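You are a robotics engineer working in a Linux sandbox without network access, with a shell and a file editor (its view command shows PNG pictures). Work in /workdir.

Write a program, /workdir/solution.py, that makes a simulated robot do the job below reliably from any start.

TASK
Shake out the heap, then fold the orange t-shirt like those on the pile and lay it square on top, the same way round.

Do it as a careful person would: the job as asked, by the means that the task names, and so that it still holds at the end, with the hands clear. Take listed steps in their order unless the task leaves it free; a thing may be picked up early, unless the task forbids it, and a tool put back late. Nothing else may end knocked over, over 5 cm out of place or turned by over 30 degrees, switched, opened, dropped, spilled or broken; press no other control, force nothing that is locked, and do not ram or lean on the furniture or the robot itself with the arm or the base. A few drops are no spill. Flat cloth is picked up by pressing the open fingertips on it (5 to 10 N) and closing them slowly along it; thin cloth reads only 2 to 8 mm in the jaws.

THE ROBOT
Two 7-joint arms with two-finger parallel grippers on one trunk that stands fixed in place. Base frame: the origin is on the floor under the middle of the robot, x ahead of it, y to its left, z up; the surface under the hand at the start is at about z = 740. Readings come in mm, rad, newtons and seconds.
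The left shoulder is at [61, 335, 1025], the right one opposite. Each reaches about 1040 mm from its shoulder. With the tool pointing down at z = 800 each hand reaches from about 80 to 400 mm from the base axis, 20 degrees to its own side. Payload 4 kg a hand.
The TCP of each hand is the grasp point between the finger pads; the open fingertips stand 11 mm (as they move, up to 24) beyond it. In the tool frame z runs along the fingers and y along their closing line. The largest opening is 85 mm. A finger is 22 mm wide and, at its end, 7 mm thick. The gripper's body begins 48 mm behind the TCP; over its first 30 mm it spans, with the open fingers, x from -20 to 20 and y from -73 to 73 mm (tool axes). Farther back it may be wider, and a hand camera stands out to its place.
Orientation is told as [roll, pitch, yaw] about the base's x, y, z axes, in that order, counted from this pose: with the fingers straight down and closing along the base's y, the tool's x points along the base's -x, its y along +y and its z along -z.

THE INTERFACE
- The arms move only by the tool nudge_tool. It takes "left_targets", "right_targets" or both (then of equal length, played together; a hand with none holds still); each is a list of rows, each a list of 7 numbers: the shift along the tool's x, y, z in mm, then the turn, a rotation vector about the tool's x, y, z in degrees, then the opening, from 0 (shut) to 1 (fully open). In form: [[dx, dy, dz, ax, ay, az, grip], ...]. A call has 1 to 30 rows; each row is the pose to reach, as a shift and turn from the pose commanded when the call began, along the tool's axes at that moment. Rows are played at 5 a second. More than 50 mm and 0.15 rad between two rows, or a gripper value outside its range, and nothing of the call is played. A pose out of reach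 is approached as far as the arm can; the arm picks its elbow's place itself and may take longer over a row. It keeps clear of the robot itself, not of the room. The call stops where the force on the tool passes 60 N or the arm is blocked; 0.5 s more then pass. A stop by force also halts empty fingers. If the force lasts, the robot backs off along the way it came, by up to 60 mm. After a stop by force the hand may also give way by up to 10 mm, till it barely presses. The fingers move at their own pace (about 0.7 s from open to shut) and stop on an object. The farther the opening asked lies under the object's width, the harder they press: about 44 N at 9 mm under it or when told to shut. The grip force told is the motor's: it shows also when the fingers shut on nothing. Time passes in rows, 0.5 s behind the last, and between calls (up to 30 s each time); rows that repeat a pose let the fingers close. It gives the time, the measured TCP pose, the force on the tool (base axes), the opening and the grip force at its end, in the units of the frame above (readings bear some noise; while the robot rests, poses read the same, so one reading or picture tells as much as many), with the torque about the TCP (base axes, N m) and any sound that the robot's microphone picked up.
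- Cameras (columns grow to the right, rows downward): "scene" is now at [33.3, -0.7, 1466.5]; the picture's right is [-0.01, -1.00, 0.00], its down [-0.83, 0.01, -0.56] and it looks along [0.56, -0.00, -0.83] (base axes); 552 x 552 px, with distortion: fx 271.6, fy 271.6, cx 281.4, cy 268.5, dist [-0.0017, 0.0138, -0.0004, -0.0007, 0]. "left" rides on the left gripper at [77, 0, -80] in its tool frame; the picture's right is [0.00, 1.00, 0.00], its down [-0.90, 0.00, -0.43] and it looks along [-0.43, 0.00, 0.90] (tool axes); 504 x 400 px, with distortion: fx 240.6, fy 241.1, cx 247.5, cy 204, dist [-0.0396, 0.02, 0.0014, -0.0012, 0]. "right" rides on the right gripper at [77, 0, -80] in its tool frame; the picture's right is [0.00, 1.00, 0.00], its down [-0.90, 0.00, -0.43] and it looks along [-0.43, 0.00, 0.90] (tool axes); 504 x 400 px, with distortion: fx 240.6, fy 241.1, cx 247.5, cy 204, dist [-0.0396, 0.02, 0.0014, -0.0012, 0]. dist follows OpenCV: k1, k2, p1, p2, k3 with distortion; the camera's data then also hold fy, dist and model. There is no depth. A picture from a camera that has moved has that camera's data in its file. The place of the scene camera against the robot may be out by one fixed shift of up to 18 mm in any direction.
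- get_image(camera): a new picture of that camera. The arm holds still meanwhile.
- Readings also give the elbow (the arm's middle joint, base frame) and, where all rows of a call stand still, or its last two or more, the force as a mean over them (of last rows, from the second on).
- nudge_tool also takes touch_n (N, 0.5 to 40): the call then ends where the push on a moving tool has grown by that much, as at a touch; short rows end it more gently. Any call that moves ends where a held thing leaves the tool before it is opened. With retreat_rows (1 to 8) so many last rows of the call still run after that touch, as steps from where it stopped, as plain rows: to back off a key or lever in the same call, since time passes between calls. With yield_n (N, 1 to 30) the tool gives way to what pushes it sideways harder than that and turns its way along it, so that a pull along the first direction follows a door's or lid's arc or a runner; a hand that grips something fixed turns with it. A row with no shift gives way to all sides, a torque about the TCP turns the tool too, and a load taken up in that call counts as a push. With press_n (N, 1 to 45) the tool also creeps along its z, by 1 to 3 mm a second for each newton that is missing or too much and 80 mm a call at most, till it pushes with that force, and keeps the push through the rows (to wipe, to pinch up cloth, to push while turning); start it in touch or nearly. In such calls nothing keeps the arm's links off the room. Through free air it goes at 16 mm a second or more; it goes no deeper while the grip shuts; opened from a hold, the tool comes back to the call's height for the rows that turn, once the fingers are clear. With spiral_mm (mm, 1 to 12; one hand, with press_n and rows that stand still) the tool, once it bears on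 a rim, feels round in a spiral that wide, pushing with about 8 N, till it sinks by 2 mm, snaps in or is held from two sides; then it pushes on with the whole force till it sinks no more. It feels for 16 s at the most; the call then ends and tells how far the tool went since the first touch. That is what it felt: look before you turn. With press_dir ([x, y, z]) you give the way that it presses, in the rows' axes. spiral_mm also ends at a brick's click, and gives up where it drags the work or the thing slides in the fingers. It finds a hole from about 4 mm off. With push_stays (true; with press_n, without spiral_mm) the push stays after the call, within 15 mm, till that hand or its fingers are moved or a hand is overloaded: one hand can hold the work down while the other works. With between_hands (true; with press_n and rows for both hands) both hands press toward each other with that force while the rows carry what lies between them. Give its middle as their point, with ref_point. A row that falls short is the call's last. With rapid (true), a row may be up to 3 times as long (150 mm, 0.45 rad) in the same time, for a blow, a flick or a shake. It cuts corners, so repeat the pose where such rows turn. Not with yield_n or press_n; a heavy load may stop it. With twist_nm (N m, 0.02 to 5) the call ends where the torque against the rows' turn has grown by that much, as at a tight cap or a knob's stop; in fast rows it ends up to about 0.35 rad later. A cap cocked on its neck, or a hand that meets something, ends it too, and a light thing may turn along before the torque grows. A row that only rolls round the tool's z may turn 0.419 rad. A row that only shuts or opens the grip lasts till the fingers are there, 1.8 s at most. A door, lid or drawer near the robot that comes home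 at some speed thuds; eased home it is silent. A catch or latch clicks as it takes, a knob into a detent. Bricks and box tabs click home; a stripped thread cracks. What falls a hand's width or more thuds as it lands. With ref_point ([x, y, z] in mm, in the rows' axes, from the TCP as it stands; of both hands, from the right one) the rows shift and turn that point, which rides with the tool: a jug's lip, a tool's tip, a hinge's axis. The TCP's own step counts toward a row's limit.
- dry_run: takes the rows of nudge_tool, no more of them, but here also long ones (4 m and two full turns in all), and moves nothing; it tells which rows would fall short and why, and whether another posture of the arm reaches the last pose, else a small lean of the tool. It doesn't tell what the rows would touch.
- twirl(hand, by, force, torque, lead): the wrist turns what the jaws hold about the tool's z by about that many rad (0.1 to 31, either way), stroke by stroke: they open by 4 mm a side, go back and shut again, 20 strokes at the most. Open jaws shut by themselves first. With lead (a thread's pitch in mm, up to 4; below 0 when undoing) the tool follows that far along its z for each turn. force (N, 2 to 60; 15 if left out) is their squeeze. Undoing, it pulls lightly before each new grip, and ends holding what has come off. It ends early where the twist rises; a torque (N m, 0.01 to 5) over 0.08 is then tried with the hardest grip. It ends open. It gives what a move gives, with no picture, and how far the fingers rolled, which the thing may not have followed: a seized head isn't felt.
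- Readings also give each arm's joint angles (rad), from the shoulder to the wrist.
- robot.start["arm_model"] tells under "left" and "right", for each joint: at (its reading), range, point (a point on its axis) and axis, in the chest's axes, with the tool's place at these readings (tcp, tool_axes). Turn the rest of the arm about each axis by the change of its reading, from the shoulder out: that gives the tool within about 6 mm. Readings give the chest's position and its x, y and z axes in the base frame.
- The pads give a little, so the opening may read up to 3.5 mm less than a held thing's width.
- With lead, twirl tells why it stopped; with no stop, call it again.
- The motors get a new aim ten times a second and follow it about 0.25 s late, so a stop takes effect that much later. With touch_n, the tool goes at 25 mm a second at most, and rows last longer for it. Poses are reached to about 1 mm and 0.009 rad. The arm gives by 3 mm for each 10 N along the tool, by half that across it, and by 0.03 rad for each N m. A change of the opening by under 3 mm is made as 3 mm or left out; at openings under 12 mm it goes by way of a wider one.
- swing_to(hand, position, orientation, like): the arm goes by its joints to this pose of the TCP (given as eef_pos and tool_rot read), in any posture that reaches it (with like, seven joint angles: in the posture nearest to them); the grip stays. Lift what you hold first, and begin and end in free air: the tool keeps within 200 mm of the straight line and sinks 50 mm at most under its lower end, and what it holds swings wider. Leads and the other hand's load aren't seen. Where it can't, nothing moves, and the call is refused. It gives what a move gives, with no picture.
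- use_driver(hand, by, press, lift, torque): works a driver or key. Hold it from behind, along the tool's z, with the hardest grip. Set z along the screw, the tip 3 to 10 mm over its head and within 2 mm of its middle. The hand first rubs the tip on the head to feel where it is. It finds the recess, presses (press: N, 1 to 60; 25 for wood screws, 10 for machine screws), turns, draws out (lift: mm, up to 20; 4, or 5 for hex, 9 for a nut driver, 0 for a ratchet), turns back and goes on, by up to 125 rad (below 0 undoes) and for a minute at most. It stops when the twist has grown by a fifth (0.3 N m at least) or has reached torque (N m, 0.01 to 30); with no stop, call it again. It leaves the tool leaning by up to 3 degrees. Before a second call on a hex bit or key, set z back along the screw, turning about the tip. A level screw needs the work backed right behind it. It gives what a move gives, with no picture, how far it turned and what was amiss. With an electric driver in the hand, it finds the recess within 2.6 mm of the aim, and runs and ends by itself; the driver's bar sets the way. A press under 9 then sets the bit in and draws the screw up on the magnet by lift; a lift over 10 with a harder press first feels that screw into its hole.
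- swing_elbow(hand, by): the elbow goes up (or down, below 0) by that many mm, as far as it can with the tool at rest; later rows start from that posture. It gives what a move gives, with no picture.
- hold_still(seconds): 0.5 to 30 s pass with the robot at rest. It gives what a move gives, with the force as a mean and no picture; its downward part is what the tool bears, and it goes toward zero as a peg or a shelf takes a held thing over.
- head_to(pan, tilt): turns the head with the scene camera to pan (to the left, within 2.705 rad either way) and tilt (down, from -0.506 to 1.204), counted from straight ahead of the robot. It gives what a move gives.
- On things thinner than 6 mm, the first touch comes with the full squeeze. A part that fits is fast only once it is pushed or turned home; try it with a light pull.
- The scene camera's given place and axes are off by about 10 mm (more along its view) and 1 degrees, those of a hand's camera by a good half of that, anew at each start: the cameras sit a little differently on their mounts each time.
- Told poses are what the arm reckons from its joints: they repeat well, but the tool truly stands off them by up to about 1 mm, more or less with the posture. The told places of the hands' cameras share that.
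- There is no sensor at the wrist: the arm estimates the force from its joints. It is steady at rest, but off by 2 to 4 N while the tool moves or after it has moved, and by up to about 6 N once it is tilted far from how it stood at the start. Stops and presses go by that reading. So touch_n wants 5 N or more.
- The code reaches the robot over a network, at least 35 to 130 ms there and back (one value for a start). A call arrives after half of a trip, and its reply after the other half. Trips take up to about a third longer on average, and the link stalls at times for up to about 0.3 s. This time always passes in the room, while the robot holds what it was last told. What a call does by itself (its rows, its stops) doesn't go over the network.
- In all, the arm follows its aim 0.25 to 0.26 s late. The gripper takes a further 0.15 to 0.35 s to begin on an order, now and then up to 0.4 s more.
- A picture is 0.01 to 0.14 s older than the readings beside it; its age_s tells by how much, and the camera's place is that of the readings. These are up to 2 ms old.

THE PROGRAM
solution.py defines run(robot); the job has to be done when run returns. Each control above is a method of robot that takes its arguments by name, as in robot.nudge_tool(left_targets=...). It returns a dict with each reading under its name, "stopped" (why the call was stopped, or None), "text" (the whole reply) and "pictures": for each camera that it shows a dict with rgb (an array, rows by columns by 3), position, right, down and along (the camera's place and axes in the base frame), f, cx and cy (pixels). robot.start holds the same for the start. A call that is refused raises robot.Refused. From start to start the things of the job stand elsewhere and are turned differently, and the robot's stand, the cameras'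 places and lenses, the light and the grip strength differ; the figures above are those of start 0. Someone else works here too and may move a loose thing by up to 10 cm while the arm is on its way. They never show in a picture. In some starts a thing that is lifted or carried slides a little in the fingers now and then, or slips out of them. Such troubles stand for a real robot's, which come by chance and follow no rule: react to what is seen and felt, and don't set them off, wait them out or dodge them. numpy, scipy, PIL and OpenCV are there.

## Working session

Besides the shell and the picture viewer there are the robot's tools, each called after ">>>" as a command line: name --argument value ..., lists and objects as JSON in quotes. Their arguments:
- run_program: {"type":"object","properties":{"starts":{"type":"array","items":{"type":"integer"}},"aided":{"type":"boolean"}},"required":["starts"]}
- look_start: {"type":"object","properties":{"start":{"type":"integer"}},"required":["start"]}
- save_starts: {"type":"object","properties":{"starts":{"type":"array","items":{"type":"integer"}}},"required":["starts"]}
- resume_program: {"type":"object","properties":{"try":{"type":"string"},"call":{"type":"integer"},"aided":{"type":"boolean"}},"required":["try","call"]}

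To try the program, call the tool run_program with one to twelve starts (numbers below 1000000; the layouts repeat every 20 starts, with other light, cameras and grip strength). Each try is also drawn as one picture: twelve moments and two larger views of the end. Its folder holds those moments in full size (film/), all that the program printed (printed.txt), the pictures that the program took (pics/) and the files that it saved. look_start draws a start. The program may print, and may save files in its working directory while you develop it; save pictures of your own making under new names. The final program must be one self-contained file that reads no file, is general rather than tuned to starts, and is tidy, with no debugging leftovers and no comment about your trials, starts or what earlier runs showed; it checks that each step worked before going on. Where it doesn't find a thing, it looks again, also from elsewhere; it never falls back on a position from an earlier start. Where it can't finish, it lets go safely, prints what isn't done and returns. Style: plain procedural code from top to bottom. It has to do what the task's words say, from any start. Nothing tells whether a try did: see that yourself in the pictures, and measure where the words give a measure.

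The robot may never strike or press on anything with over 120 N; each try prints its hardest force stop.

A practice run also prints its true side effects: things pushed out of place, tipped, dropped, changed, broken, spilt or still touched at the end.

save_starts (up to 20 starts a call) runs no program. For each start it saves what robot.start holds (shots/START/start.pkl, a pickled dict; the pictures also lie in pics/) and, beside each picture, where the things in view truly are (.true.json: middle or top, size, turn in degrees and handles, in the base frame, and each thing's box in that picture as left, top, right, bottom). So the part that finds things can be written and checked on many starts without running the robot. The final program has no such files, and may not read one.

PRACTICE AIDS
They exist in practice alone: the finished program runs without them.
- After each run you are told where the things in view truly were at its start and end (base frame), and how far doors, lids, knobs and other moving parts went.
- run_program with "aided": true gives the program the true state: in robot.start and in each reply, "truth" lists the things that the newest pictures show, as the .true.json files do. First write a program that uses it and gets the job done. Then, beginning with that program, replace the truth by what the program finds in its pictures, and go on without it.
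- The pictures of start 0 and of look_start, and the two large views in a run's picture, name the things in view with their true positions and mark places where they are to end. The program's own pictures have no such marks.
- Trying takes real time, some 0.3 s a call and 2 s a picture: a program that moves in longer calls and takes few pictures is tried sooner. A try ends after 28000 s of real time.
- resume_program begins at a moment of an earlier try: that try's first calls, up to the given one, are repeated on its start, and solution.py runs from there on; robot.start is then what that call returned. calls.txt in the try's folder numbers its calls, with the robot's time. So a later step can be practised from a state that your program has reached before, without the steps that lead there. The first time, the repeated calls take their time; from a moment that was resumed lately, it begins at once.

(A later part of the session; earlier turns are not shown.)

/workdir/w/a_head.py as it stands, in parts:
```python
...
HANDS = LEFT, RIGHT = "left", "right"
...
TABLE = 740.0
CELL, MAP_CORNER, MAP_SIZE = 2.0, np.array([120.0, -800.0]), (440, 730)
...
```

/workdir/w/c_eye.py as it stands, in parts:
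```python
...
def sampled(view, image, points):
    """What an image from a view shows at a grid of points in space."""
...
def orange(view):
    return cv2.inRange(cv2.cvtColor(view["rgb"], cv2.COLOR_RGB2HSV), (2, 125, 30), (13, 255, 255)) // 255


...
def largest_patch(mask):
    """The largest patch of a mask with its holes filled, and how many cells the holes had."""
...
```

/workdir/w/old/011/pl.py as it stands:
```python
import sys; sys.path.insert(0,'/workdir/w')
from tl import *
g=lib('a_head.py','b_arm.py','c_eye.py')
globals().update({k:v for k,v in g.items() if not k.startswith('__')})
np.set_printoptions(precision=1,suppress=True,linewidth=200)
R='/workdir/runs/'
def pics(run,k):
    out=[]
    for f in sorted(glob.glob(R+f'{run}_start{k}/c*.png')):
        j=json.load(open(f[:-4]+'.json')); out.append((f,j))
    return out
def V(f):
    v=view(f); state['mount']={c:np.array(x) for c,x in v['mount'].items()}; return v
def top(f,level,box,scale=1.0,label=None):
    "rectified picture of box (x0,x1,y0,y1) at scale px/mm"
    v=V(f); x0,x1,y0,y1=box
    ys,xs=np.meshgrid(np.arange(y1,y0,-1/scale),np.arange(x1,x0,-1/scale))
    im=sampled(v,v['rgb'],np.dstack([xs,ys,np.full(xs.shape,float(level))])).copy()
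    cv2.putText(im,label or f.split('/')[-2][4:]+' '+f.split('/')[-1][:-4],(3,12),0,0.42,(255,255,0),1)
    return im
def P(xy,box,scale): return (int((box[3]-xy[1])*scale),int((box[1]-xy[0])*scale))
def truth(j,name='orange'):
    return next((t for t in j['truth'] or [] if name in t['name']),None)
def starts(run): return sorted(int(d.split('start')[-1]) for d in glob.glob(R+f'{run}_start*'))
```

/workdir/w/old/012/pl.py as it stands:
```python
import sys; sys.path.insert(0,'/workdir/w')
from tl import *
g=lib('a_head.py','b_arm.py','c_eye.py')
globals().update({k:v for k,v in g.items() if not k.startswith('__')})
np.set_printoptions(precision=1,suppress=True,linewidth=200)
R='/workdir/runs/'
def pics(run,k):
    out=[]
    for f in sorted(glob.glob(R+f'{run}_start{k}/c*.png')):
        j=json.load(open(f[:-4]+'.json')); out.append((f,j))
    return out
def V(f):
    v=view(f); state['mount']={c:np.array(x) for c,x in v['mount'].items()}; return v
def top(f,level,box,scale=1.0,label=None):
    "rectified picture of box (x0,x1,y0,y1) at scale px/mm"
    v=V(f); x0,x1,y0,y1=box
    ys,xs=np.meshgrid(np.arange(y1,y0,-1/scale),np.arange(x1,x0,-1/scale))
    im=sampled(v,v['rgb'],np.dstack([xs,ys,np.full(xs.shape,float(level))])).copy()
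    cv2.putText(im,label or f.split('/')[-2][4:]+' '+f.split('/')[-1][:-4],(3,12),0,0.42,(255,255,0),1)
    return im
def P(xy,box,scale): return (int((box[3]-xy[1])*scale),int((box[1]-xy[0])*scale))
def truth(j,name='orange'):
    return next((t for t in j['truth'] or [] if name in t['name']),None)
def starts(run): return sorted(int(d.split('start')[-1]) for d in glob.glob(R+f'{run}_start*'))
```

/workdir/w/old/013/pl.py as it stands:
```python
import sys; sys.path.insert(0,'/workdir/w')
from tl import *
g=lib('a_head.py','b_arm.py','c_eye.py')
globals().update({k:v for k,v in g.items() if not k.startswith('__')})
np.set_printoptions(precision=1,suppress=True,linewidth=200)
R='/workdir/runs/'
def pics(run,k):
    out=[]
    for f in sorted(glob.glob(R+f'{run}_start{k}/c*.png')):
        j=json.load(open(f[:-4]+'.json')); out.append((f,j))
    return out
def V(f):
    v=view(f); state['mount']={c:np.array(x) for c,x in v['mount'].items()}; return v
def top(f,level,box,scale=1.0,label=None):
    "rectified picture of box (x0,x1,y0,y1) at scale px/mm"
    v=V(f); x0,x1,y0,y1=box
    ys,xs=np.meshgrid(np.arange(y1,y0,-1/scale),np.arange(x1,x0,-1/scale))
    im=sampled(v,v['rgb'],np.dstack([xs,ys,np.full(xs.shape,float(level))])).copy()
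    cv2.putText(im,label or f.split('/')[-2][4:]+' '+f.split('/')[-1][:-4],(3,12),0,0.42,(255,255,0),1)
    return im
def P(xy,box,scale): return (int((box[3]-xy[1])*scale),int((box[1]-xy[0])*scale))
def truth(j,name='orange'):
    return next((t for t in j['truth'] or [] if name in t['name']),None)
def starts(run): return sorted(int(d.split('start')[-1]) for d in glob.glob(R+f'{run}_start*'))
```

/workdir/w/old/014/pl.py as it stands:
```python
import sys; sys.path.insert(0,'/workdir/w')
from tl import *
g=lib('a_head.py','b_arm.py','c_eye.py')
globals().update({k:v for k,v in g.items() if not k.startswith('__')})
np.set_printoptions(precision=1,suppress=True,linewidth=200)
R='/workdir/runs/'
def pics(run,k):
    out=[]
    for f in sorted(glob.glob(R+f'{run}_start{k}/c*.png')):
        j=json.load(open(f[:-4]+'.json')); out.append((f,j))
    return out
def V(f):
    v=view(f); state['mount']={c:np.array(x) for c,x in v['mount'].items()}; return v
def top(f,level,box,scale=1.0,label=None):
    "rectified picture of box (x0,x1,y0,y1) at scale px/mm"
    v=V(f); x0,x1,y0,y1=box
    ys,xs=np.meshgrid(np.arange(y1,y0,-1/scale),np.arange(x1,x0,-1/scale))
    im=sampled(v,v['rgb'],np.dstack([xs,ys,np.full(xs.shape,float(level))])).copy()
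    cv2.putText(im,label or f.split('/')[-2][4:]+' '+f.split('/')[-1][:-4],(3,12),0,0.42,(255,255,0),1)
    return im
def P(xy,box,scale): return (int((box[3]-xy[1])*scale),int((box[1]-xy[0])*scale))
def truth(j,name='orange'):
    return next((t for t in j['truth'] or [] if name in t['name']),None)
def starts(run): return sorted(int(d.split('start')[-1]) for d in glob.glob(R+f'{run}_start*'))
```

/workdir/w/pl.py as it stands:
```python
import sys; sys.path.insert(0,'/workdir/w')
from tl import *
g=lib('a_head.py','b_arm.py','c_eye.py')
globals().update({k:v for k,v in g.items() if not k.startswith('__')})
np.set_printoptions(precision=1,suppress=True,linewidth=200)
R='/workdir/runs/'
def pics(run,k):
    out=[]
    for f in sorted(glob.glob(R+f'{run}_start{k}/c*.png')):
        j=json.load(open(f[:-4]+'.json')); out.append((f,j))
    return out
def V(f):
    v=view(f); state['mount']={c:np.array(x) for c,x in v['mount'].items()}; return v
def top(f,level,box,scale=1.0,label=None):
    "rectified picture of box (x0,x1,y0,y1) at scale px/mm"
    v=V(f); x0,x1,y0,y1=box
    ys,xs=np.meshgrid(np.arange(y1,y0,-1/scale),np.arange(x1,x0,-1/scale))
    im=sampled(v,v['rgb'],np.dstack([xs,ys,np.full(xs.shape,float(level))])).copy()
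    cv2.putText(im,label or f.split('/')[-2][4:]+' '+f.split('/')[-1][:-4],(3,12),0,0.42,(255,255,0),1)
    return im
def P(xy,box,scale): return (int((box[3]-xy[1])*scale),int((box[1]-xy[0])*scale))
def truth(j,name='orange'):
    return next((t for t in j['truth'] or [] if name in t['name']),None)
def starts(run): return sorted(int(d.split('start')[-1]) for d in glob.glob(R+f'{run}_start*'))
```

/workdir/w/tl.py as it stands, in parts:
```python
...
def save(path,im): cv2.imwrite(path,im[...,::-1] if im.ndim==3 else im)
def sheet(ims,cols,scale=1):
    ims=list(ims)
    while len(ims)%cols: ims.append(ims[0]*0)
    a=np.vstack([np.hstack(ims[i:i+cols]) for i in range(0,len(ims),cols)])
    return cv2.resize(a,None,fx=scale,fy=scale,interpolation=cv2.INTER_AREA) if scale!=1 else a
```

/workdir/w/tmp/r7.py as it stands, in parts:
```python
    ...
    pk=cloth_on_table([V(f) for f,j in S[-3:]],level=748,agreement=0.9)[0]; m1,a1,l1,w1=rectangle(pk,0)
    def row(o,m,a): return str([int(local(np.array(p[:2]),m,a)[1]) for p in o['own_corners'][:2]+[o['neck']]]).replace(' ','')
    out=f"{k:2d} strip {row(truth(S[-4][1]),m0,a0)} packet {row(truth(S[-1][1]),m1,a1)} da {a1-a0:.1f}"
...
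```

>>> run_program --starts '[64,67,72,68,73,74,76,78,63,66,70,65]' --aided true

```text
start 64: the program ran to its end; ended at 268 s after 150 calls; force stops 0; side effects: none; picture: runs/014_start64/film.png
truly, at the start (base frame, mm): orange t-shirt middle [437.0, -9.0, 784.0], its own corners (two of the hem, then the upper outer ends) [[343.0, -17.0, 743.0], [447.0, 9.0, 742.0], [356.0, -134.0, 752.0], [368.0, 50.0, 741.0]], the middle of its top edge [546.0, -41.0, 744.0], 12% lying open; folded teal t-shirt middle [485.0, -545.0, 769.0], turned -87.0 degrees; folded black t-shirt middle [501.0, -538.0, 749.0], turned -90.0 degrees; screen spray middle [290.0, 456.0, 795.0], turned -90.0 degrees; putty pot middle [375.0, 483.0, 769.0], turned -90.0 degrees
truly, at the end (base frame, mm): orange t-shirt middle [483.0, -549.0, 795.0], its own corners (two of the hem, then the upper outer ends) [[617.0, -485.0, 785.0], [597.0, -636.0, 806.0], [567.0, -599.0, 806.0], [519.0, -474.0, 788.0]], the middle of its top edge [647.0, -540.0, 781.0], 27% lying open; folded teal t-shirt middle [485.0, -545.0, 769.0], turned -87.0 degrees; folded black t-shirt middle [501.0, -538.0, 749.0], turned -90.0 degrees
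variant 4 58 20 0.35 0
faults [] at 265.0
TIME CAP

start 67: the program ran to its end; ended at 259 s after 142 calls; force stops 0; side effects: none; picture: runs/014_start67/film.png
truly, at the start (base frame, mm): orange t-shirt middle [437.0, -9.0, 784.0], its own corners (two of the hem, then the upper outer ends) [[343.0, -17.0, 743.0], [447.0, 9.0, 742.0], [356.0, -134.0, 752.0], [368.0, 50.0, 741.0]], the middle of its top edge [546.0, -41.0, 744.0], 12% lying open; folded teal t-shirt middle [497.0, -506.0, 769.0], turned -96.0 degrees; folded black t-shirt middle [513.0, -508.0, 749.0], turned -99.0 degrees; screen spray middle [290.0, 456.0, 795.0], turned -90.0 degrees
truly, at the end (base frame, mm): orange t-shirt middle [487.0, -507.0, 795.0], its own corners (two of the hem, then the upper outer ends) [[606.0, -496.0, 797.0], [602.0, -591.0, 783.0], [576.0, -581.0, 800.0], [591.0, -455.0, 798.0]], the middle of its top edge [665.0, -515.0, 783.0], 26% lying open; folded teal t-shirt middle [497.0, -506.0, 769.0], turned -96.0 degrees; folded black t-shirt middle [513.0, -508.0, 749.0], turned -99.0 degrees
variant 7 68 20 0.5 2
faults ['it is not the size of the pile'] at 255.8
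TIME CAP

start 72: the program ran to its end; ended at 291 s after 154 calls; force stops 0; side effects: none; picture: runs/014_start72/film.png
truly, at the start (base frame, mm): orange t-shirt middle [454.0, -54.0, 784.0], its own corners (two of the hem, then the upper outer ends) [[547.0, -47.0, 743.0], [443.0, -73.0, 742.0], [534.0, 71.0, 752.0], [522.0, -114.0, 741.0]], the middle of its top edge [344.0, -23.0, 744.0], 12% lying open; folded teal t-shirt middle [394.0, -401.0, 769.0], turned -86.0 degrees; folded black t-shirt middle [409.0, -393.0, 749.0], turned -89.0 degrees; green cloth middle [705.0, 453.0, 758.0], its own corners [[765.0, 550.0, 743.0], [683.0, 481.0, 741.0], [622.0, 349.0, 741.0], [777.0, 475.0, 741.0]], 22% lying open
truly, at the end (base frame, mm): orange t-shirt middle [376.0, -406.0, 794.0], its own corners (two of the hem, then the upper outer ends) [[516.0, -336.0, 782.0], [499.0, -457.0, 790.0], [455.0, -515.0, 798.0], [453.0, -360.0, 793.0]], the middle of its top edge [558.0, -396.0, 781.0], 27% lying open; folded teal t-shirt middle [394.0, -401.0, 769.0], turned -86.0 degrees; folded black t-shirt middle [409.0, -393.0, 749.0], turned -89.0 degrees
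variant 12 58 32 0.65 10
faults [] at 286.5
TIME CAP

start 68: the program ran to its end; ended at 281 s after 147 calls; force stops 0; side effects: none; picture: runs/014_start68/film.png
truly, at the start (base frame, mm): orange t-shirt middle [454.0, -54.0, 784.0], its own corners (two of the hem, then the upper outer ends) [[547.0, -47.0, 743.0], [443.0, -73.0, 742.0], [534.0, 71.0, 752.0], [522.0, -114.0, 741.0]], the middle of its top edge [344.0, -23.0, 744.0], 12% lying open; folded teal t-shirt middle [506.0, -469.0, 769.0], turned -94.0 degrees; folded black t-shirt middle [523.0, -471.0, 749.0], turned -96.0 degrees
truly, at the end (base frame, mm): orange t-shirt middle [495.0, -471.0, 795.0], its own corners (two of the hem, then the upper outer ends) [[619.0, -445.0, 789.0], [608.0, -600.0, 801.0], [550.0, -573.0, 806.0], [563.0, -415.0, 811.0]], the middle of its top edge [656.0, -502.0, 788.0], 27% lying open; folded teal t-shirt middle [506.0, -469.0, 769.0], turned -94.0 degrees; folded black t-shirt middle [523.0, -471.0, 749.0], turned -96.0 degrees
variant 8 68 32 0.35 0
faults [] at 276.8
TIME CAP

start 73: the program ran to its end; ended at 275 s after 149 calls; force stops 0; side effects: none; picture: runs/014_start73/film.png
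truly, at the start (base frame, mm): orange t-shirt middle [437.0, -9.0, 784.0], its own corners (two of the hem, then the upper outer ends) [[343.0, -17.0, 743.0], [447.0, 9.0, 742.0], [356.0, -134.0, 752.0], [368.0, 50.0, 741.0]], the middle of its top edge [546.0, -41.0, 744.0], 12% lying open; folded teal t-shirt middle [447.0, -470.0, 769.0], turned -80.0 degrees; folded black t-shirt middle [461.0, -455.0, 749.0], turned -83.0 degrees; screen spray middle [290.0, 456.0, 795.0], turned -90.0 degrees; putty pot middle [375.0, 483.0, 769.0], turned -90.0 degrees
truly, at the end (base frame, mm): orange t-shirt middle [437.0, -473.0, 794.0], its own corners (two of the hem, then the upper outer ends) [[557.0, -369.0, 791.0], [555.0, -514.0, 784.0], [495.0, -533.0, 798.0], [514.0, -411.0, 787.0]], the middle of its top edge [622.0, -438.0, 781.0], 28% lying open; folded teal t-shirt middle [447.0, -470.0, 769.0], turned -80.0 degrees; folded black t-shirt middle [461.0, -455.0, 749.0], turned -83.0 degrees
variant 13 58 20 0.5 2
faults [] at 271.5
TIME CAP

start 74: the program ran to its end; ended at 257 s after 147 calls; force stops 0; side effects: none; picture: runs/014_start74/film.png
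truly, at the start (base frame, mm): orange t-shirt middle [437.0, -9.0, 784.0], its own corners (two of the hem, then the upper outer ends) [[343.0, -17.0, 743.0], [447.0, 9.0, 742.0], [356.0, -134.0, 752.0], [368.0, 50.0, 741.0]], the middle of its top edge [546.0, -41.0, 744.0], 12% lying open; putty pot middle [375.0, 483.0, 769.0], turned -90.0 degrees; green cloth middle [705.0, 453.0, 758.0], its own corners [[765.0, 550.0, 743.0], [683.0, 481.0, 741.0], [622.0, 349.0, 741.0], [777.0, 475.0, 741.0]], 22% lying open; screen spray middle [290.0, 456.0, 795.0], turned -90.0 degrees; folded teal t-shirt middle [470.0, -463.0, 769.0], turned -102.0 degrees
truly, at the end (base frame, mm): orange t-shirt middle [465.0, -463.0, 795.0], its own corners (two of the hem, then the upper outer ends) [[608.0, -443.0, 789.0], [580.0, -551.0, 786.0], [539.0, -522.0, 810.0], [554.0, -420.0, 798.0]], the middle of its top edge [631.0, -490.0, 781.0], 26% lying open; folded teal t-shirt middle [470.0, -463.0, 769.0], turned -102.0 degrees; folded black t-shirt middle [485.0, -459.0, 749.0], turned -105.0 degrees
variant 14 68 20 0.65 10
faults [] at 253.4
TIME CAP

start 76: the program ran to its end; ended at 265 s after 148 calls; force stops 0; side effects: none; picture: runs/014_start76/film.png
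truly, at the start (base frame, mm): orange t-shirt middle [437.0, -9.0, 784.0], its own corners (two of the hem, then the upper outer ends) [[343.0, -17.0, 743.0], [447.0, 9.0, 742.0], [356.0, -134.0, 752.0], [368.0, 50.0, 741.0]], the middle of its top edge [546.0, -41.0, 744.0], 12% lying open; folded teal t-shirt middle [504.0, -395.0, 769.0], turned -101.0 degrees; folded black t-shirt middle [519.0, -392.0, 749.0], turned -104.0 degrees; putty pot middle [375.0, 483.0, 769.0], turned -90.0 degrees; screen spray middle [290.0, 456.0, 795.0], turned -90.0 degrees; green cloth middle [705.0, 453.0, 758.0], its own corners [[765.0, 550.0, 743.0], [683.0, 481.0, 741.0], [622.0, 349.0, 741.0], [777.0, 475.0, 741.0]], 22% lying open; cleaning caddy middle [383.0, 528.0, 752.0], turned -90.0 degrees
truly, at the end (base frame, mm): orange t-shirt middle [492.0, -391.0, 792.0], its own corners (two of the hem, then the upper outer ends) [[623.0, -356.0, 793.0], [602.0, -514.0, 787.0], [567.0, -446.0, 789.0], [603.0, -347.0, 798.0]], the middle of its top edge [679.0, -437.0, 781.0], 28% lying open; folded teal t-shirt middle [504.0, -395.0, 769.0], turned -101.0 degrees; folded black t-shirt middle [519.0, -392.0, 749.0], turned -104.0 degrees
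variant 16 58 32 0.35 0
faults [] at 260.9
TIME CAP

start 78: the program ran to its end; ended at 306 s after 144 calls; force stops 0; side effects: none; picture: runs/014_start78/film.png
truly, at the start (base frame, mm): orange t-shirt middle [437.0, -9.0, 784.0], its own corners (two of the hem, then the upper outer ends) [[343.0, -17.0, 743.0], [447.0, 9.0, 742.0], [356.0, -134.0, 752.0], [368.0, 50.0, 741.0]], the middle of its top edge [546.0, -41.0, 744.0], 12% lying open; folded teal t-shirt middle [496.0, -471.0, 769.0], turned -106.0 degrees; folded black t-shirt middle [511.0, -464.0, 749.0], turned -108.0 degrees; putty pot middle [375.0, 483.0, 769.0], turned -90.0 degrees; screen spray middle [290.0, 456.0, 795.0], turned -90.0 degrees; green cloth middle [705.0, 453.0, 758.0], its own corners [[765.0, 550.0, 743.0], [683.0, 481.0, 741.0], [622.0, 349.0, 741.0], [777.0, 475.0, 741.0]], 22% lying open; cleaning caddy middle [383.0, 528.0, 752.0], turned -90.0 degrees; lens fluid bottle middle [380.0, 553.0, 774.0], turned -90.0 degrees; air blower middle [285.0, 523.0, 798.0], turned -90.0 degrees
truly, at the end (base frame, mm): orange t-shirt middle [548.0, 36.0, 746.0], its own corners (two of the hem, then the upper outer ends) [[894.0, 133.0, 774.0], [908.0, -161.0, 753.0], [344.0, -206.0, 750.0], [371.0, 150.0, 751.0]], the middle of its top edge [247.0, 74.0, 742.0], 71% lying open; green cloth middle [705.0, 453.0, 758.0], its own corners [[765.0, 550.0, 743.0], [683.0, 481.0, 741.0], [622.0, 349.0, 741.0], [777.0, 475.0, 741.0]], 22% lying open; screen spray middle [290.0, 456.0, 795.0], turned -90.0 degrees; putty pot middle [375.0, 483.0, 769.0], turned -90.0 degrees
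variant 18 68 32 0.5 2
TIME CAP

start 63: the program ran to its end; ended at 284 s after 161 calls; force stops 0; side effects: none; picture: runs/014_start63/film.png
truly, at the start (base frame, mm): orange t-shirt middle [454.0, -54.0, 784.0], its own corners (two of the hem, then the upper outer ends) [[547.0, -47.0, 743.0], [443.0, -73.0, 742.0], [534.0, 71.0, 752.0], [522.0, -114.0, 741.0]], the middle of its top edge [344.0, -23.0, 744.0], 12% lying open; folded teal t-shirt middle [493.0, -452.0, 769.0], turned -80.0 degrees; folded black t-shirt middle [507.0, -436.0, 749.0], turned -83.0 degrees; putty pot middle [375.0, 483.0, 769.0], turned -90.0 degrees; green cloth middle [705.0, 453.0, 758.0], its own corners [[765.0, 550.0, 743.0], [683.0, 481.0, 741.0], [622.0, 349.0, 741.0], [777.0, 475.0, 741.0]], 22% lying open; screen spray middle [290.0, 456.0, 795.0], turned -90.0 degrees
truly, at the end (base frame, mm): orange t-shirt middle [476.0, -456.0, 795.0], its own corners (two of the hem, then the upper outer ends) [[601.0, -386.0, 786.0], [612.0, -504.0, 793.0], [571.0, -550.0, 801.0], [548.0, -408.0, 795.0]], the middle of its top edge [661.0, -427.0, 781.0], 26% lying open; folded teal t-shirt middle [493.0, -452.0, 769.0], turned -80.0 degrees; folded black t-shirt middle [507.0, -436.0, 749.0], turned -83.0 degrees
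variant 3 58 20 0.65 10
While folding: a pinch caught no cloth
faults [] at 280.2
TIME CAP

start 66: the program ran to its end; ended at 277 s after 149 calls; force stops 0; side effects: none; picture: runs/014_start66/film.png
truly, at the start (base frame, mm): orange t-shirt middle [454.0, -54.0, 784.0], its own corners (two of the hem, then the upper outer ends) [[547.0, -47.0, 743.0], [443.0, -73.0, 742.0], [534.0, 71.0, 752.0], [522.0, -114.0, 741.0]], the middle of its top edge [344.0, -23.0, 744.0], 12% lying open; folded teal t-shirt middle [483.0, -487.0, 769.0], turned -78.0 degrees; folded black t-shirt middle [496.0, -473.0, 749.0], turned -81.0 degrees; mailer leaflet middle [864.0, -462.0, 873.0], turned -90.0 degrees
truly, at the end (base frame, mm): orange t-shirt middle [469.0, -493.0, 795.0], its own corners (two of the hem, then the upper outer ends) [[581.0, -438.0, 784.0], [611.0, -556.0, 791.0], [565.0, -566.0, 801.0], [536.0, -401.0, 814.0]], the middle of its top edge [636.0, -458.0, 781.0], 27% lying open; folded teal t-shirt middle [483.0, -487.0, 769.0], turned -78.0 degrees; folded black t-shirt middle [496.0, -473.0, 749.0], turned -81.0 degrees
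variant 6 68 20 0.35 0
faults [] at 272.6
TIME CAP

start 70: the program ran to its end; ended at 278 s after 152 calls; force stops 0; side effects: none; picture: runs/014_start70/film.png
truly, at the start (base frame, mm): orange t-shirt middle [454.0, -54.0, 784.0], its own corners (two of the hem, then the upper outer ends) [[547.0, -47.0, 743.0], [443.0, -73.0, 742.0], [534.0, 71.0, 752.0], [522.0, -114.0, 741.0]], the middle of its top edge [344.0, -23.0, 744.0], 12% lying open; folded teal t-shirt middle [481.0, -508.0, 769.0], turned -89.0 degrees; folded black t-shirt middle [498.0, -503.0, 749.0], turned -91.0 degrees; putty pot middle [375.0, 483.0, 769.0], turned -90.0 degrees; green cloth middle [705.0, 453.0, 758.0], its own corners [[765.0, 550.0, 743.0], [683.0, 481.0, 741.0], [622.0, 349.0, 741.0], [777.0, 475.0, 741.0]], 22% lying open
truly, at the end (base frame, mm): orange t-shirt middle [473.0, -512.0, 795.0], its own corners (two of the hem, then the upper outer ends) [[613.0, -461.0, 786.0], [606.0, -600.0, 785.0], [534.0, -488.0, 796.0], [554.0, -452.0, 794.0]], the middle of its top edge [645.0, -515.0, 781.0], 26% lying open; folded teal t-shirt middle [481.0, -508.0, 769.0], turned -89.0 degrees; folded black t-shirt middle [498.0, -503.0, 749.0], turned -91.0 degrees
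variant 10 58 32 0.5 2
faults [] at 274.2
TIME CAP

start 65: the program ran to its end; ended at 282 s after 151 calls; force stops 0; side effects: none; picture: runs/014_start65/film.png
truly, at the start (base frame, mm): orange t-shirt middle [454.0, -54.0, 784.0], its own corners (two of the hem, then the upper outer ends) [[547.0, -47.0, 743.0], [443.0, -73.0, 742.0], [534.0, 71.0, 752.0], [522.0, -114.0, 741.0]], the middle of its top edge [344.0, -23.0, 744.0], 12% lying open; folded teal t-shirt middle [430.0, -512.0, 769.0], turned -89.0 degrees; folded black t-shirt middle [447.0, -507.0, 749.0], turned -92.0 degrees
truly, at the end (base frame, mm): orange t-shirt middle [411.0, -509.0, 796.0], its own corners (two of the hem, then the upper outer ends) [[528.0, -446.0, 800.0], [520.0, -558.0, 791.0], [472.0, -526.0, 790.0], [463.0, -435.0, 795.0]], the middle of its top edge [593.0, -509.0, 781.0], 27% lying open; folded teal t-shirt middle [430.0, -512.0, 769.0], turned -89.0 degrees; folded black t-shirt middle [447.0, -507.0, 749.0], turned -92.0 degrees
variant 5 68 32 0.65 10
faults [] at 278.1
TIME CAP
```

```bash
cd /workdir/w; python3 tmp/r1.py 014; cd ../runs; for k in 64 67 72 68 73 74 76 63 66 70 65; do echo "=== $k $(grep variant 014_start$k/log.txt) $(awk '/lies_flat = True/{f=1} f' 014_start$k/log.txt | grep -E "^  (TROUBLE|< rectangle|< collar)|!!" | cut -c1-120 | sed 's/  < //;s/rectangle = //' | uniq | tr '\n' ';')"; done; grep -E "^  (>|<|TROUBLE)" 014_start78/log.txt | grep -vE "pinch\(|cloth_on_table|rectangle|find_pile" | cut -c1-170
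```

```text
63 corners [[-162, 128], [-175, -113], [163, -126], [156, 117]] neck [169.8  -4.6] top 822.0
64 corners [[-155, 123], [-159, -135], [161, -132], [157, 125]] neck [162.   -3.5] top 824.0
65 corners [[-173, 119], [-174, -123], [160, -120], [153, 121]] neck [163.    0.2] top 824.0
66 corners [[-154, 126], [-173, -123], [154, -118], [146, 110]] neck [155.7  -3.4] top 827.0
67 corners [[-165, -119], [160, -121], [165, 107], [-173, 110]] neck [168.    8.6] top 828.0
68 corners [[-169, -125], [156, -118], [167, 104], [-166, 124]] neck [151.9 -22.5] top 823.0
70 corners [[-168, 107], [-161, -124], [145, -139], [155, 120]] neck [163.9  -9.9] top 822.0
72 corners [[-161, 131], [-176, -122], [156, -125], [161, 118]] neck [163.9  -6.5] top 822.0
73 corners [[-163, 120], [-169, -127], [162, -132], [150, 140]] neck [177.9   1.1] top 821.0
74 corners [[-159, -129], [157, -125], [155, 119], [-161, 121]] neck [163.1   7.1] top 827.0
76 corners [[-169, -126], [155, -125], [156, 128], [-167, 126]] neck [179.8  -7.8] top 817.0
=== 64 variant 4 58 20 0.35 0 collar_offset = 2;([599.4 101.2], -2.4, 685.3, 260.5);([430.3 108.3], -2.1, 347.2, 276.2);([ 485.  -547.3], 3.0, 351.6, 270.8);([430.3 108.3], -2.1, 347.2, 276.2);([ 495.  -550.4], 0.4, 349.2, 278.0);collar_offset = -10;
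=== 67 variant 7 68 20 0.5 2 collar_offset = 0;([591.1  91.7], -3.3, 682.8, 258.7);([429.3 100.7], -4.1, 356.6, 273.2);([ 492.9 -506.3], -6.6, 356.5, 274.0);([429.3 100.7], -4.1, 356.6, 273.2);([ 497.4 -508.8], -8.2, 361.5, 257.7);collar_offset = -4;
=== 72 variant 12 58 32 0.65 10 collar_offset = 4;([561.9  60.7], 2.4, 690.3, 260.4);([394.6  53.9], 0.3, 350.1, 276.0);([ 390.  -403.4], 3.3, 353.0, 271.6);([394.6  53.9], 0.3, 350.1, 276.0);([ 391.  -403.4], 3.1, 362.6, 262.7);collar_offset = 2;
=== 68 variant 8 68 32 0.35 0 collar_offset = -6;([558.7  55.7], 0.8, 687.8, 264.1);([390.7  52.5], -0.8, 351.5, 278.1);([ 502.6 -469.7], -4.1, 354.0, 272.2);([390.7  52.5], -0.8, 351.5, 278.1);([ 507.6 -472.9], -5.3, 361.1, 264.3);collar_offset = -4;
=== 73 variant 13 58 20 0.5 2 collar_offset = 4;([571.2  66.9], 0.5, 687.9, 264.0);([401.8  65. ], 0.3, 348.5, 274.0);([ 443.8 -472.7], 10.0, 354.6, 272.8);([401.8  65. ], 0.3, 348.5, 274.0);([ 448.4 -470.2], 10.8, 365.3, 273.2);collar_offset = 4;
=== 74 variant 14 68 20 0.65 10 collar_offset = -14;([597.2  87.4], -5.5, 686.8, 253.8);([428.2 103.2], -6.2, 345.5, 264.1);([ 467.7 -464.2], -12.7, 348.5, 266.4);([428.2 103.2], -6.2, 345.5, 264.1);([ 473.8 -467.3], -12.2, 354.1, 265.2);collar_offset = -2;
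=== 76 variant 16 58 32 0.35 0 collar_offset = 6;([584.6 100. ], -1.6, 681.4, 257.2);([422.8 103.9], -3.0, 354.1, 267.7);([ 501.  -395.2], -11.5, 353.5, 272.6);([422.8 103.9], -3.0, 354.1, 267.7);([ 505.8 -398.5], -10.2, 367.5, 270.0);collar_offset = 6;
=== 63 variant 3 58 20 0.65 10 collar_offset = -2;  TROUBLE in pinch: a pinch caught no cloth;collar_offset = -2;([564.6  54.8], 1.5, 689.7, 259.2);([397.1  49.7], -0.2, 354.8, 274.0);([ 489.2 -453.1], 9.5, 350.6, 270.6);([397.1  49.7], -0.2, 354.8, 274.0);([ 492.9 -452.6], 9.0, 360.5, 259.4);collar_offset = 0;
=== 66 variant 6 68 20 0.35 0 collar_offset = 14;([569.9  88.6], 0.8, 682.1, 268.1);([405.1  86.2], -1.2, 347.1, 276.2);([ 477.2 -488.8], 11.6, 350.3, 271.0);([405.1  86.2], -1.2, 347.1, 276.2);([ 479.9 -492.9], 10.2, 364.7, 269.5);collar_offset = -8;
=== 70 variant 10 58 32 0.5 2 collar_offset = 2;([562.   71.3], 0.1, 687.9, 248.0);([391.   69.7], -0.9, 348.3, 260.1);([ 479.7 -508.7], 1.2, 349.9, 270.2);([391.   69.7], -0.9, 348.3, 260.1);([ 483.8 -515.8], -0.8, 346.5, 272.1);collar_offset = -4;
=== 65 variant 5 68 32 0.65 10 collar_offset = -6;([570.6  79.4], -0.4, 684.3, 251.0);([403.5  79.6], -0.3, 346.2, 274.0);([ 426.8 -513.2], 0.5, 353.1, 273.0);([403.5  79.6], -0.3, 346.2, 274.0);([ 425.3 -511.2], 0.7, 363.8, 265.1);collar_offset = 2;
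  < calibrate = <123 pts [ 191.6 -682.6  734.8]..[751.6 662.  793. ]>
  > take_lowest(right)
  < hold_up = (<49164 pts [-340.  -38.]..[398. 414.]>, False) span 715
  > take_apex(left, 414.0, 168.0)
  < hold_up = (<59311 pts [-320.  -38.]..[344. 508.]>, True) span 664
  > lay_towards(508.0, -36.0)
  < find_hem = (-4, ([698. 254.], [ 680. -204.]))
  > take_lowest(left)
  < hold_up = (<54913 pts [-310.  -38.]..[340. 478.]>, False) span 593
  < find_hem = (-96, ([ 744. -114.], [284. -66.]))
  > take_lowest(left)
  < hold_up = (<54270 pts [-370.  -30.]..[400. 500.]>, True) span 728
  > take_apex(right, 500.0, -78.0)
  < hold_up = (<60099 pts [-308.  -32.]..[312. 526.]>, False) span 595
  < find_hem = (-90, ([ 776. -116.], [ 316. -122.]))
  < lies_flat = False
  > take_hem((-90, ([ 776. -116.], [ 316. -122.])))
  < hold_up = (<82295 pts [-274.  -28.]..[322. 684.]>, False) span 432
  < find_hem = (0, ([914. 296.], [ 912. -160.]))
  < lies_flat = True
  > fold_side(<78474 pts [ 228. -228.]..[910. 360.]>, 0, left)
  < collar_offset = -6
  < fold_line = ([228.9 218.5], -2.0)
  < beyond = [12.7  3.7 -4.6]
  < beyond = [12.7  3.7 -4.4]
  < beyond = [ 6.2  2.7 -4.4]
  < fold_side = ([228.9 218.5], -2.0)
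```

View /workdir/w/tmp/o.png

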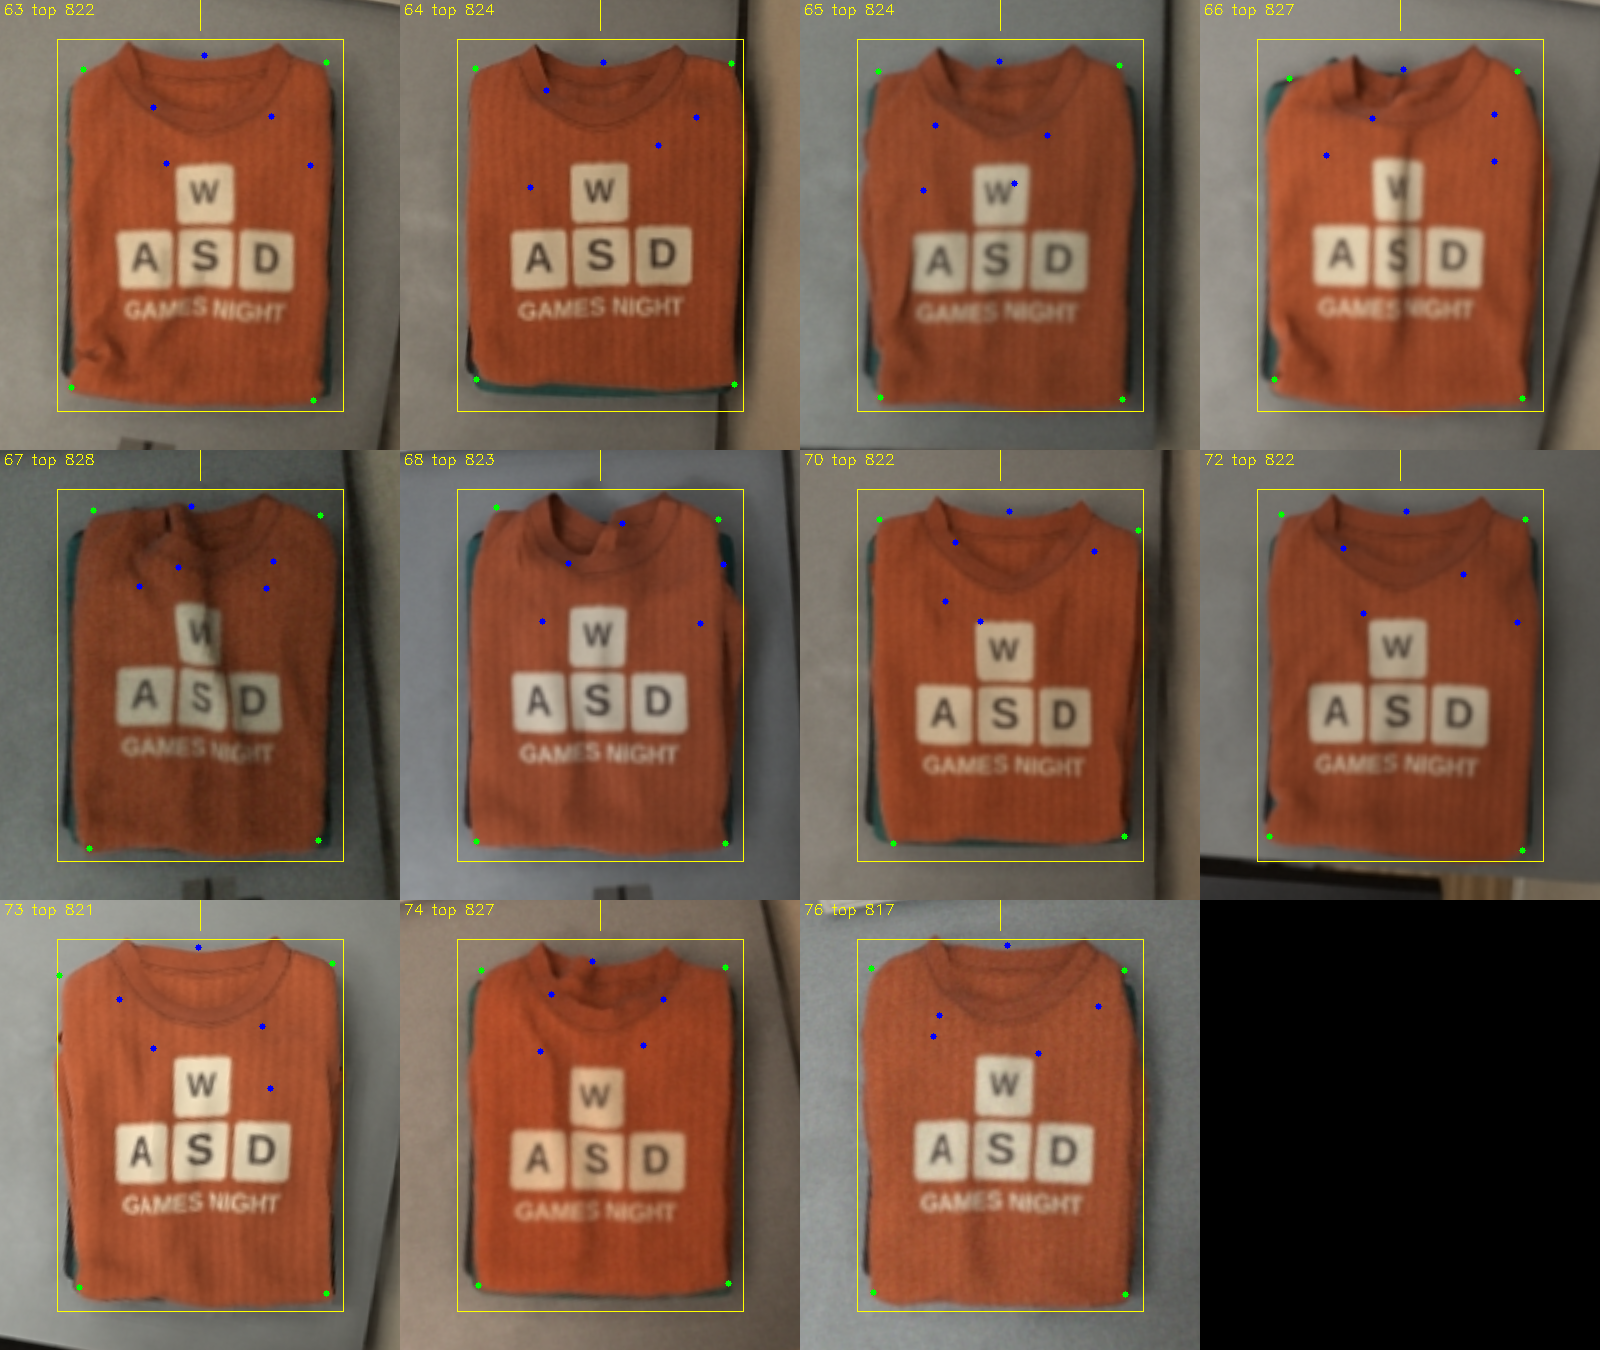

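```bash
cd /workdir/w; cat > tmp/r19.py <<'E'
import sys; sys.path.insert(0,'/workdir/w')
from pl import *
ims=[]
for run in sys.argv[1:]:
  for k in starts(run):
    A=pics(run,k)
    for n,(f,j) in enumerate(A):
        if 'hold_up' in j['who']:
            v=V(f); top_=1410;x=660
            ys, depths = np.meshgrid(np.arange(-600, 600, CELL), np.arange(-60, top_ - TABLE + 60, CELL))
            P3=np.dstack([np.full(ys.shape, x), ys, top_ - depths])
            mask = sampled(v, orange(v), P3); patch,_=largest_patch(mask)
            ol=np.c_[ys[patch],depths[patch]]; y,d=ol[ol[:,1].argmax()]
            T=np.array([j['tips'][h] for h in HANDS]); sp=np.linalg.norm(T[0]-T[1])
            o=truth(j)
            if not o: continue
            C=np.array(o['own_corners']); nm=['H0','H1','S0','S1']
            held=[nm[np.linalg.norm(C-t,axis=1).argmin()]+':%d'%np.linalg.norm(C-t,axis=1).min() for t in T]
            bottom=np.ptp(ol[ol[:,1]>d-90,0]); body=np.ptp(ol[abs(ol[:,1]-min(330,d))<60,0])
            if d<450 and sp>600:
                print(run,k,f[-14:-10],'span %d depth %d y %d bottom %d body %d'%(sp,d,y,bottom,body),held,[(nm[i],int(C[i,1]),int(1410-C[i,2])) for i in np.argsort(C[:,2])[:2]])
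                im=cv2.resize(v['rgb'][40:300,80:480],(400,260)); cv2.putText(im,f'{run} {k} '+f[-14:-10]+' d%d'%d,(3,250),0,0.5,(255,255,0),1); ims.append(im)
save('/workdir/w/tmp/o.png',sheet(ims[-24:],4))
E
python3 tmp/r19.py 009 010 011 012 013 014
```

```text
009 2 c044 span 752 depth 434 y 56 bottom 242 body 368 ['H0:35', 'S0:78'] [('S1', 40, 334), ('H1', 96, 313)]
009 2 c057 span 777 depth 410 y 48 bottom 238 body 322 ['H0:9', 'S0:79'] [('S1', 29, 343), ('H1', 119, 266)]
009 4 c032 span 752 depth 446 y 130 bottom 234 body 368 ['H0:4', 'S0:22'] [('S1', 101, 379), ('H1', 54, 265)]
009 7 c032 span 777 depth 448 y 122 bottom 234 body 378 ['H0:8', 'S0:17'] [('S1', 96, 382), ('H1', 68, 242)]
010 4 c032 span 778 depth 442 y 118 bottom 244 body 372 ['H0:8', 'S0:25'] [('S1', 93, 377), ('H1', 42, 268)]
010 13 c032 span 776 depth 434 y 124 bottom 268 body 380 ['H0:13', 'S0:14'] [('S1', 101, 368), ('H1', 38, 275)]
010 14 c032 span 771 depth 440 y 118 bottom 250 body 370 ['H0:1', 'S0:23'] [('S1', 97, 382), ('H1', 51, 265)]
010 16 c032 span 754 depth 426 y 118 bottom 248 body 362 ['H0:26', 'S0:22'] [('S1', 100, 369), ('H1', 35, 266)]
010 18 c032 span 776 depth 436 y 118 bottom 250 body 362 ['H0:4', 'S0:23'] [('S1', 94, 382), ('H1', 52, 261)]
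011 4 c033 span 776 depth 438 y 114 bottom 250 body 370 ['H0:5', 'S0:17'] [('S1', 103, 392), ('H1', 63, 249)]
011 7 c032 span 779 depth 446 y 102 bottom 256 body 378 ['H0:4', 'S0:17'] [('S1', 90, 377), ('H1', 47, 269)]
012 30 c032 span 687 depth 424 y -120 bottom 308 body 366 ['S0:29', 'H0:26'] [('S1', -98, 453), ('H1', -26, 295)]
012 33 c032 span 767 depth 412 y 116 bottom 274 body 358 ['H0:15', 'S0:17'] [('S1', 102, 371), ('H1', 68, 238)]
012 34 c032 span 776 depth 424 y 130 bottom 276 body 370 ['H0:27', 'S0:15'] [('S1', 112, 363), ('H1', 47, 267)]
012 36 c032 span 742 depth 402 y 122 bottom 274 body 366 ['H0:14', 'S0:18'] [('S1', 105, 376), ('H1', 67, 260)]
012 36 c045 span 778 depth 418 y 164 bottom 308 body 392 ['H0:16', 'S0:21'] [('S1', 142, 399), ('H1', 83, 264)]
012 38 c032 span 737 depth 448 y 120 bottom 252 body 380 ['H0:16', 'S0:23'] [('S1', 106, 398), ('H1', 60, 269)]
013 44 c037 span 754 depth 430 y 136 bottom 278 body 380 ['H0:27', 'S0:24'] [('S1', 119, 378), ('H1', 60, 245)]
013 47 c037 span 778 depth 442 y 116 bottom 248 body 376 ['H0:5', 'S0:18'] [('S1', 83, 386), ('H1', 43, 268)]
013 47 c077 span 766 depth 394 y -56 bottom 264 body 344 ['S0:99', 'H0:20'] [('S1', -32, 354), ('H1', -103, 337)]
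013 47 c091 span 776 depth 394 y -72 bottom 244 body 352 ['S0:111', 'H0:11'] [('S1', -39, 333), ('H1', -128, 288)]
013 52 c117 span 727 depth 406 y -108 bottom 148 body 224 ['S1:94', 'H1:11'] [('H0', -89, 341), ('S0', -22, 268)]
013 52 c130 span 744 depth 400 y -174 bottom 194 body 270 ['S1:237', 'H1:12'] [('H0', -144, 359), ('S1', 332, 233)]
013 52 c143 span 762 depth 376 y -164 bottom 202 body 230 ['S1:253', 'H1:18'] [('H0', -157, 352), ('S1', 318, 245)]
013 52 c156 span 749 depth 356 y -98 bottom 228 body 218 ['S1:134', 'H1:27'] [('H0', -106, 334), ('S0', 6, 277)]
014 64 c037 span 778 depth 448 y 110 bottom 250 body 374 ['H0:10', 'S0:24'] [('S1', 93, 387), ('H1', 41, 261)]
014 67 c037 span 779 depth 440 y 124 bottom 254 body 380 ['H0:17', 'S0:19'] [('S1', 108, 386), ('H1', 45, 274)]
014 74 c035 span 730 depth 420 y 128 bottom 280 body 368 ['H0:3', 'S0:23'] [('S1', 120, 377), ('H1', 76, 226)]
014 76 c037 span 768 depth 430 y 136 bottom 272 body 384 ['H0:3', 'S0:19'] [('S1', 111, 374), ('H1', 45, 256)]
014 78 c035 span 714 depth 414 y 168 bottom 312 body 390 ['H0:46', 'S0:23'] [('S1', 143, 340), ('H1', 51, 266)]
```

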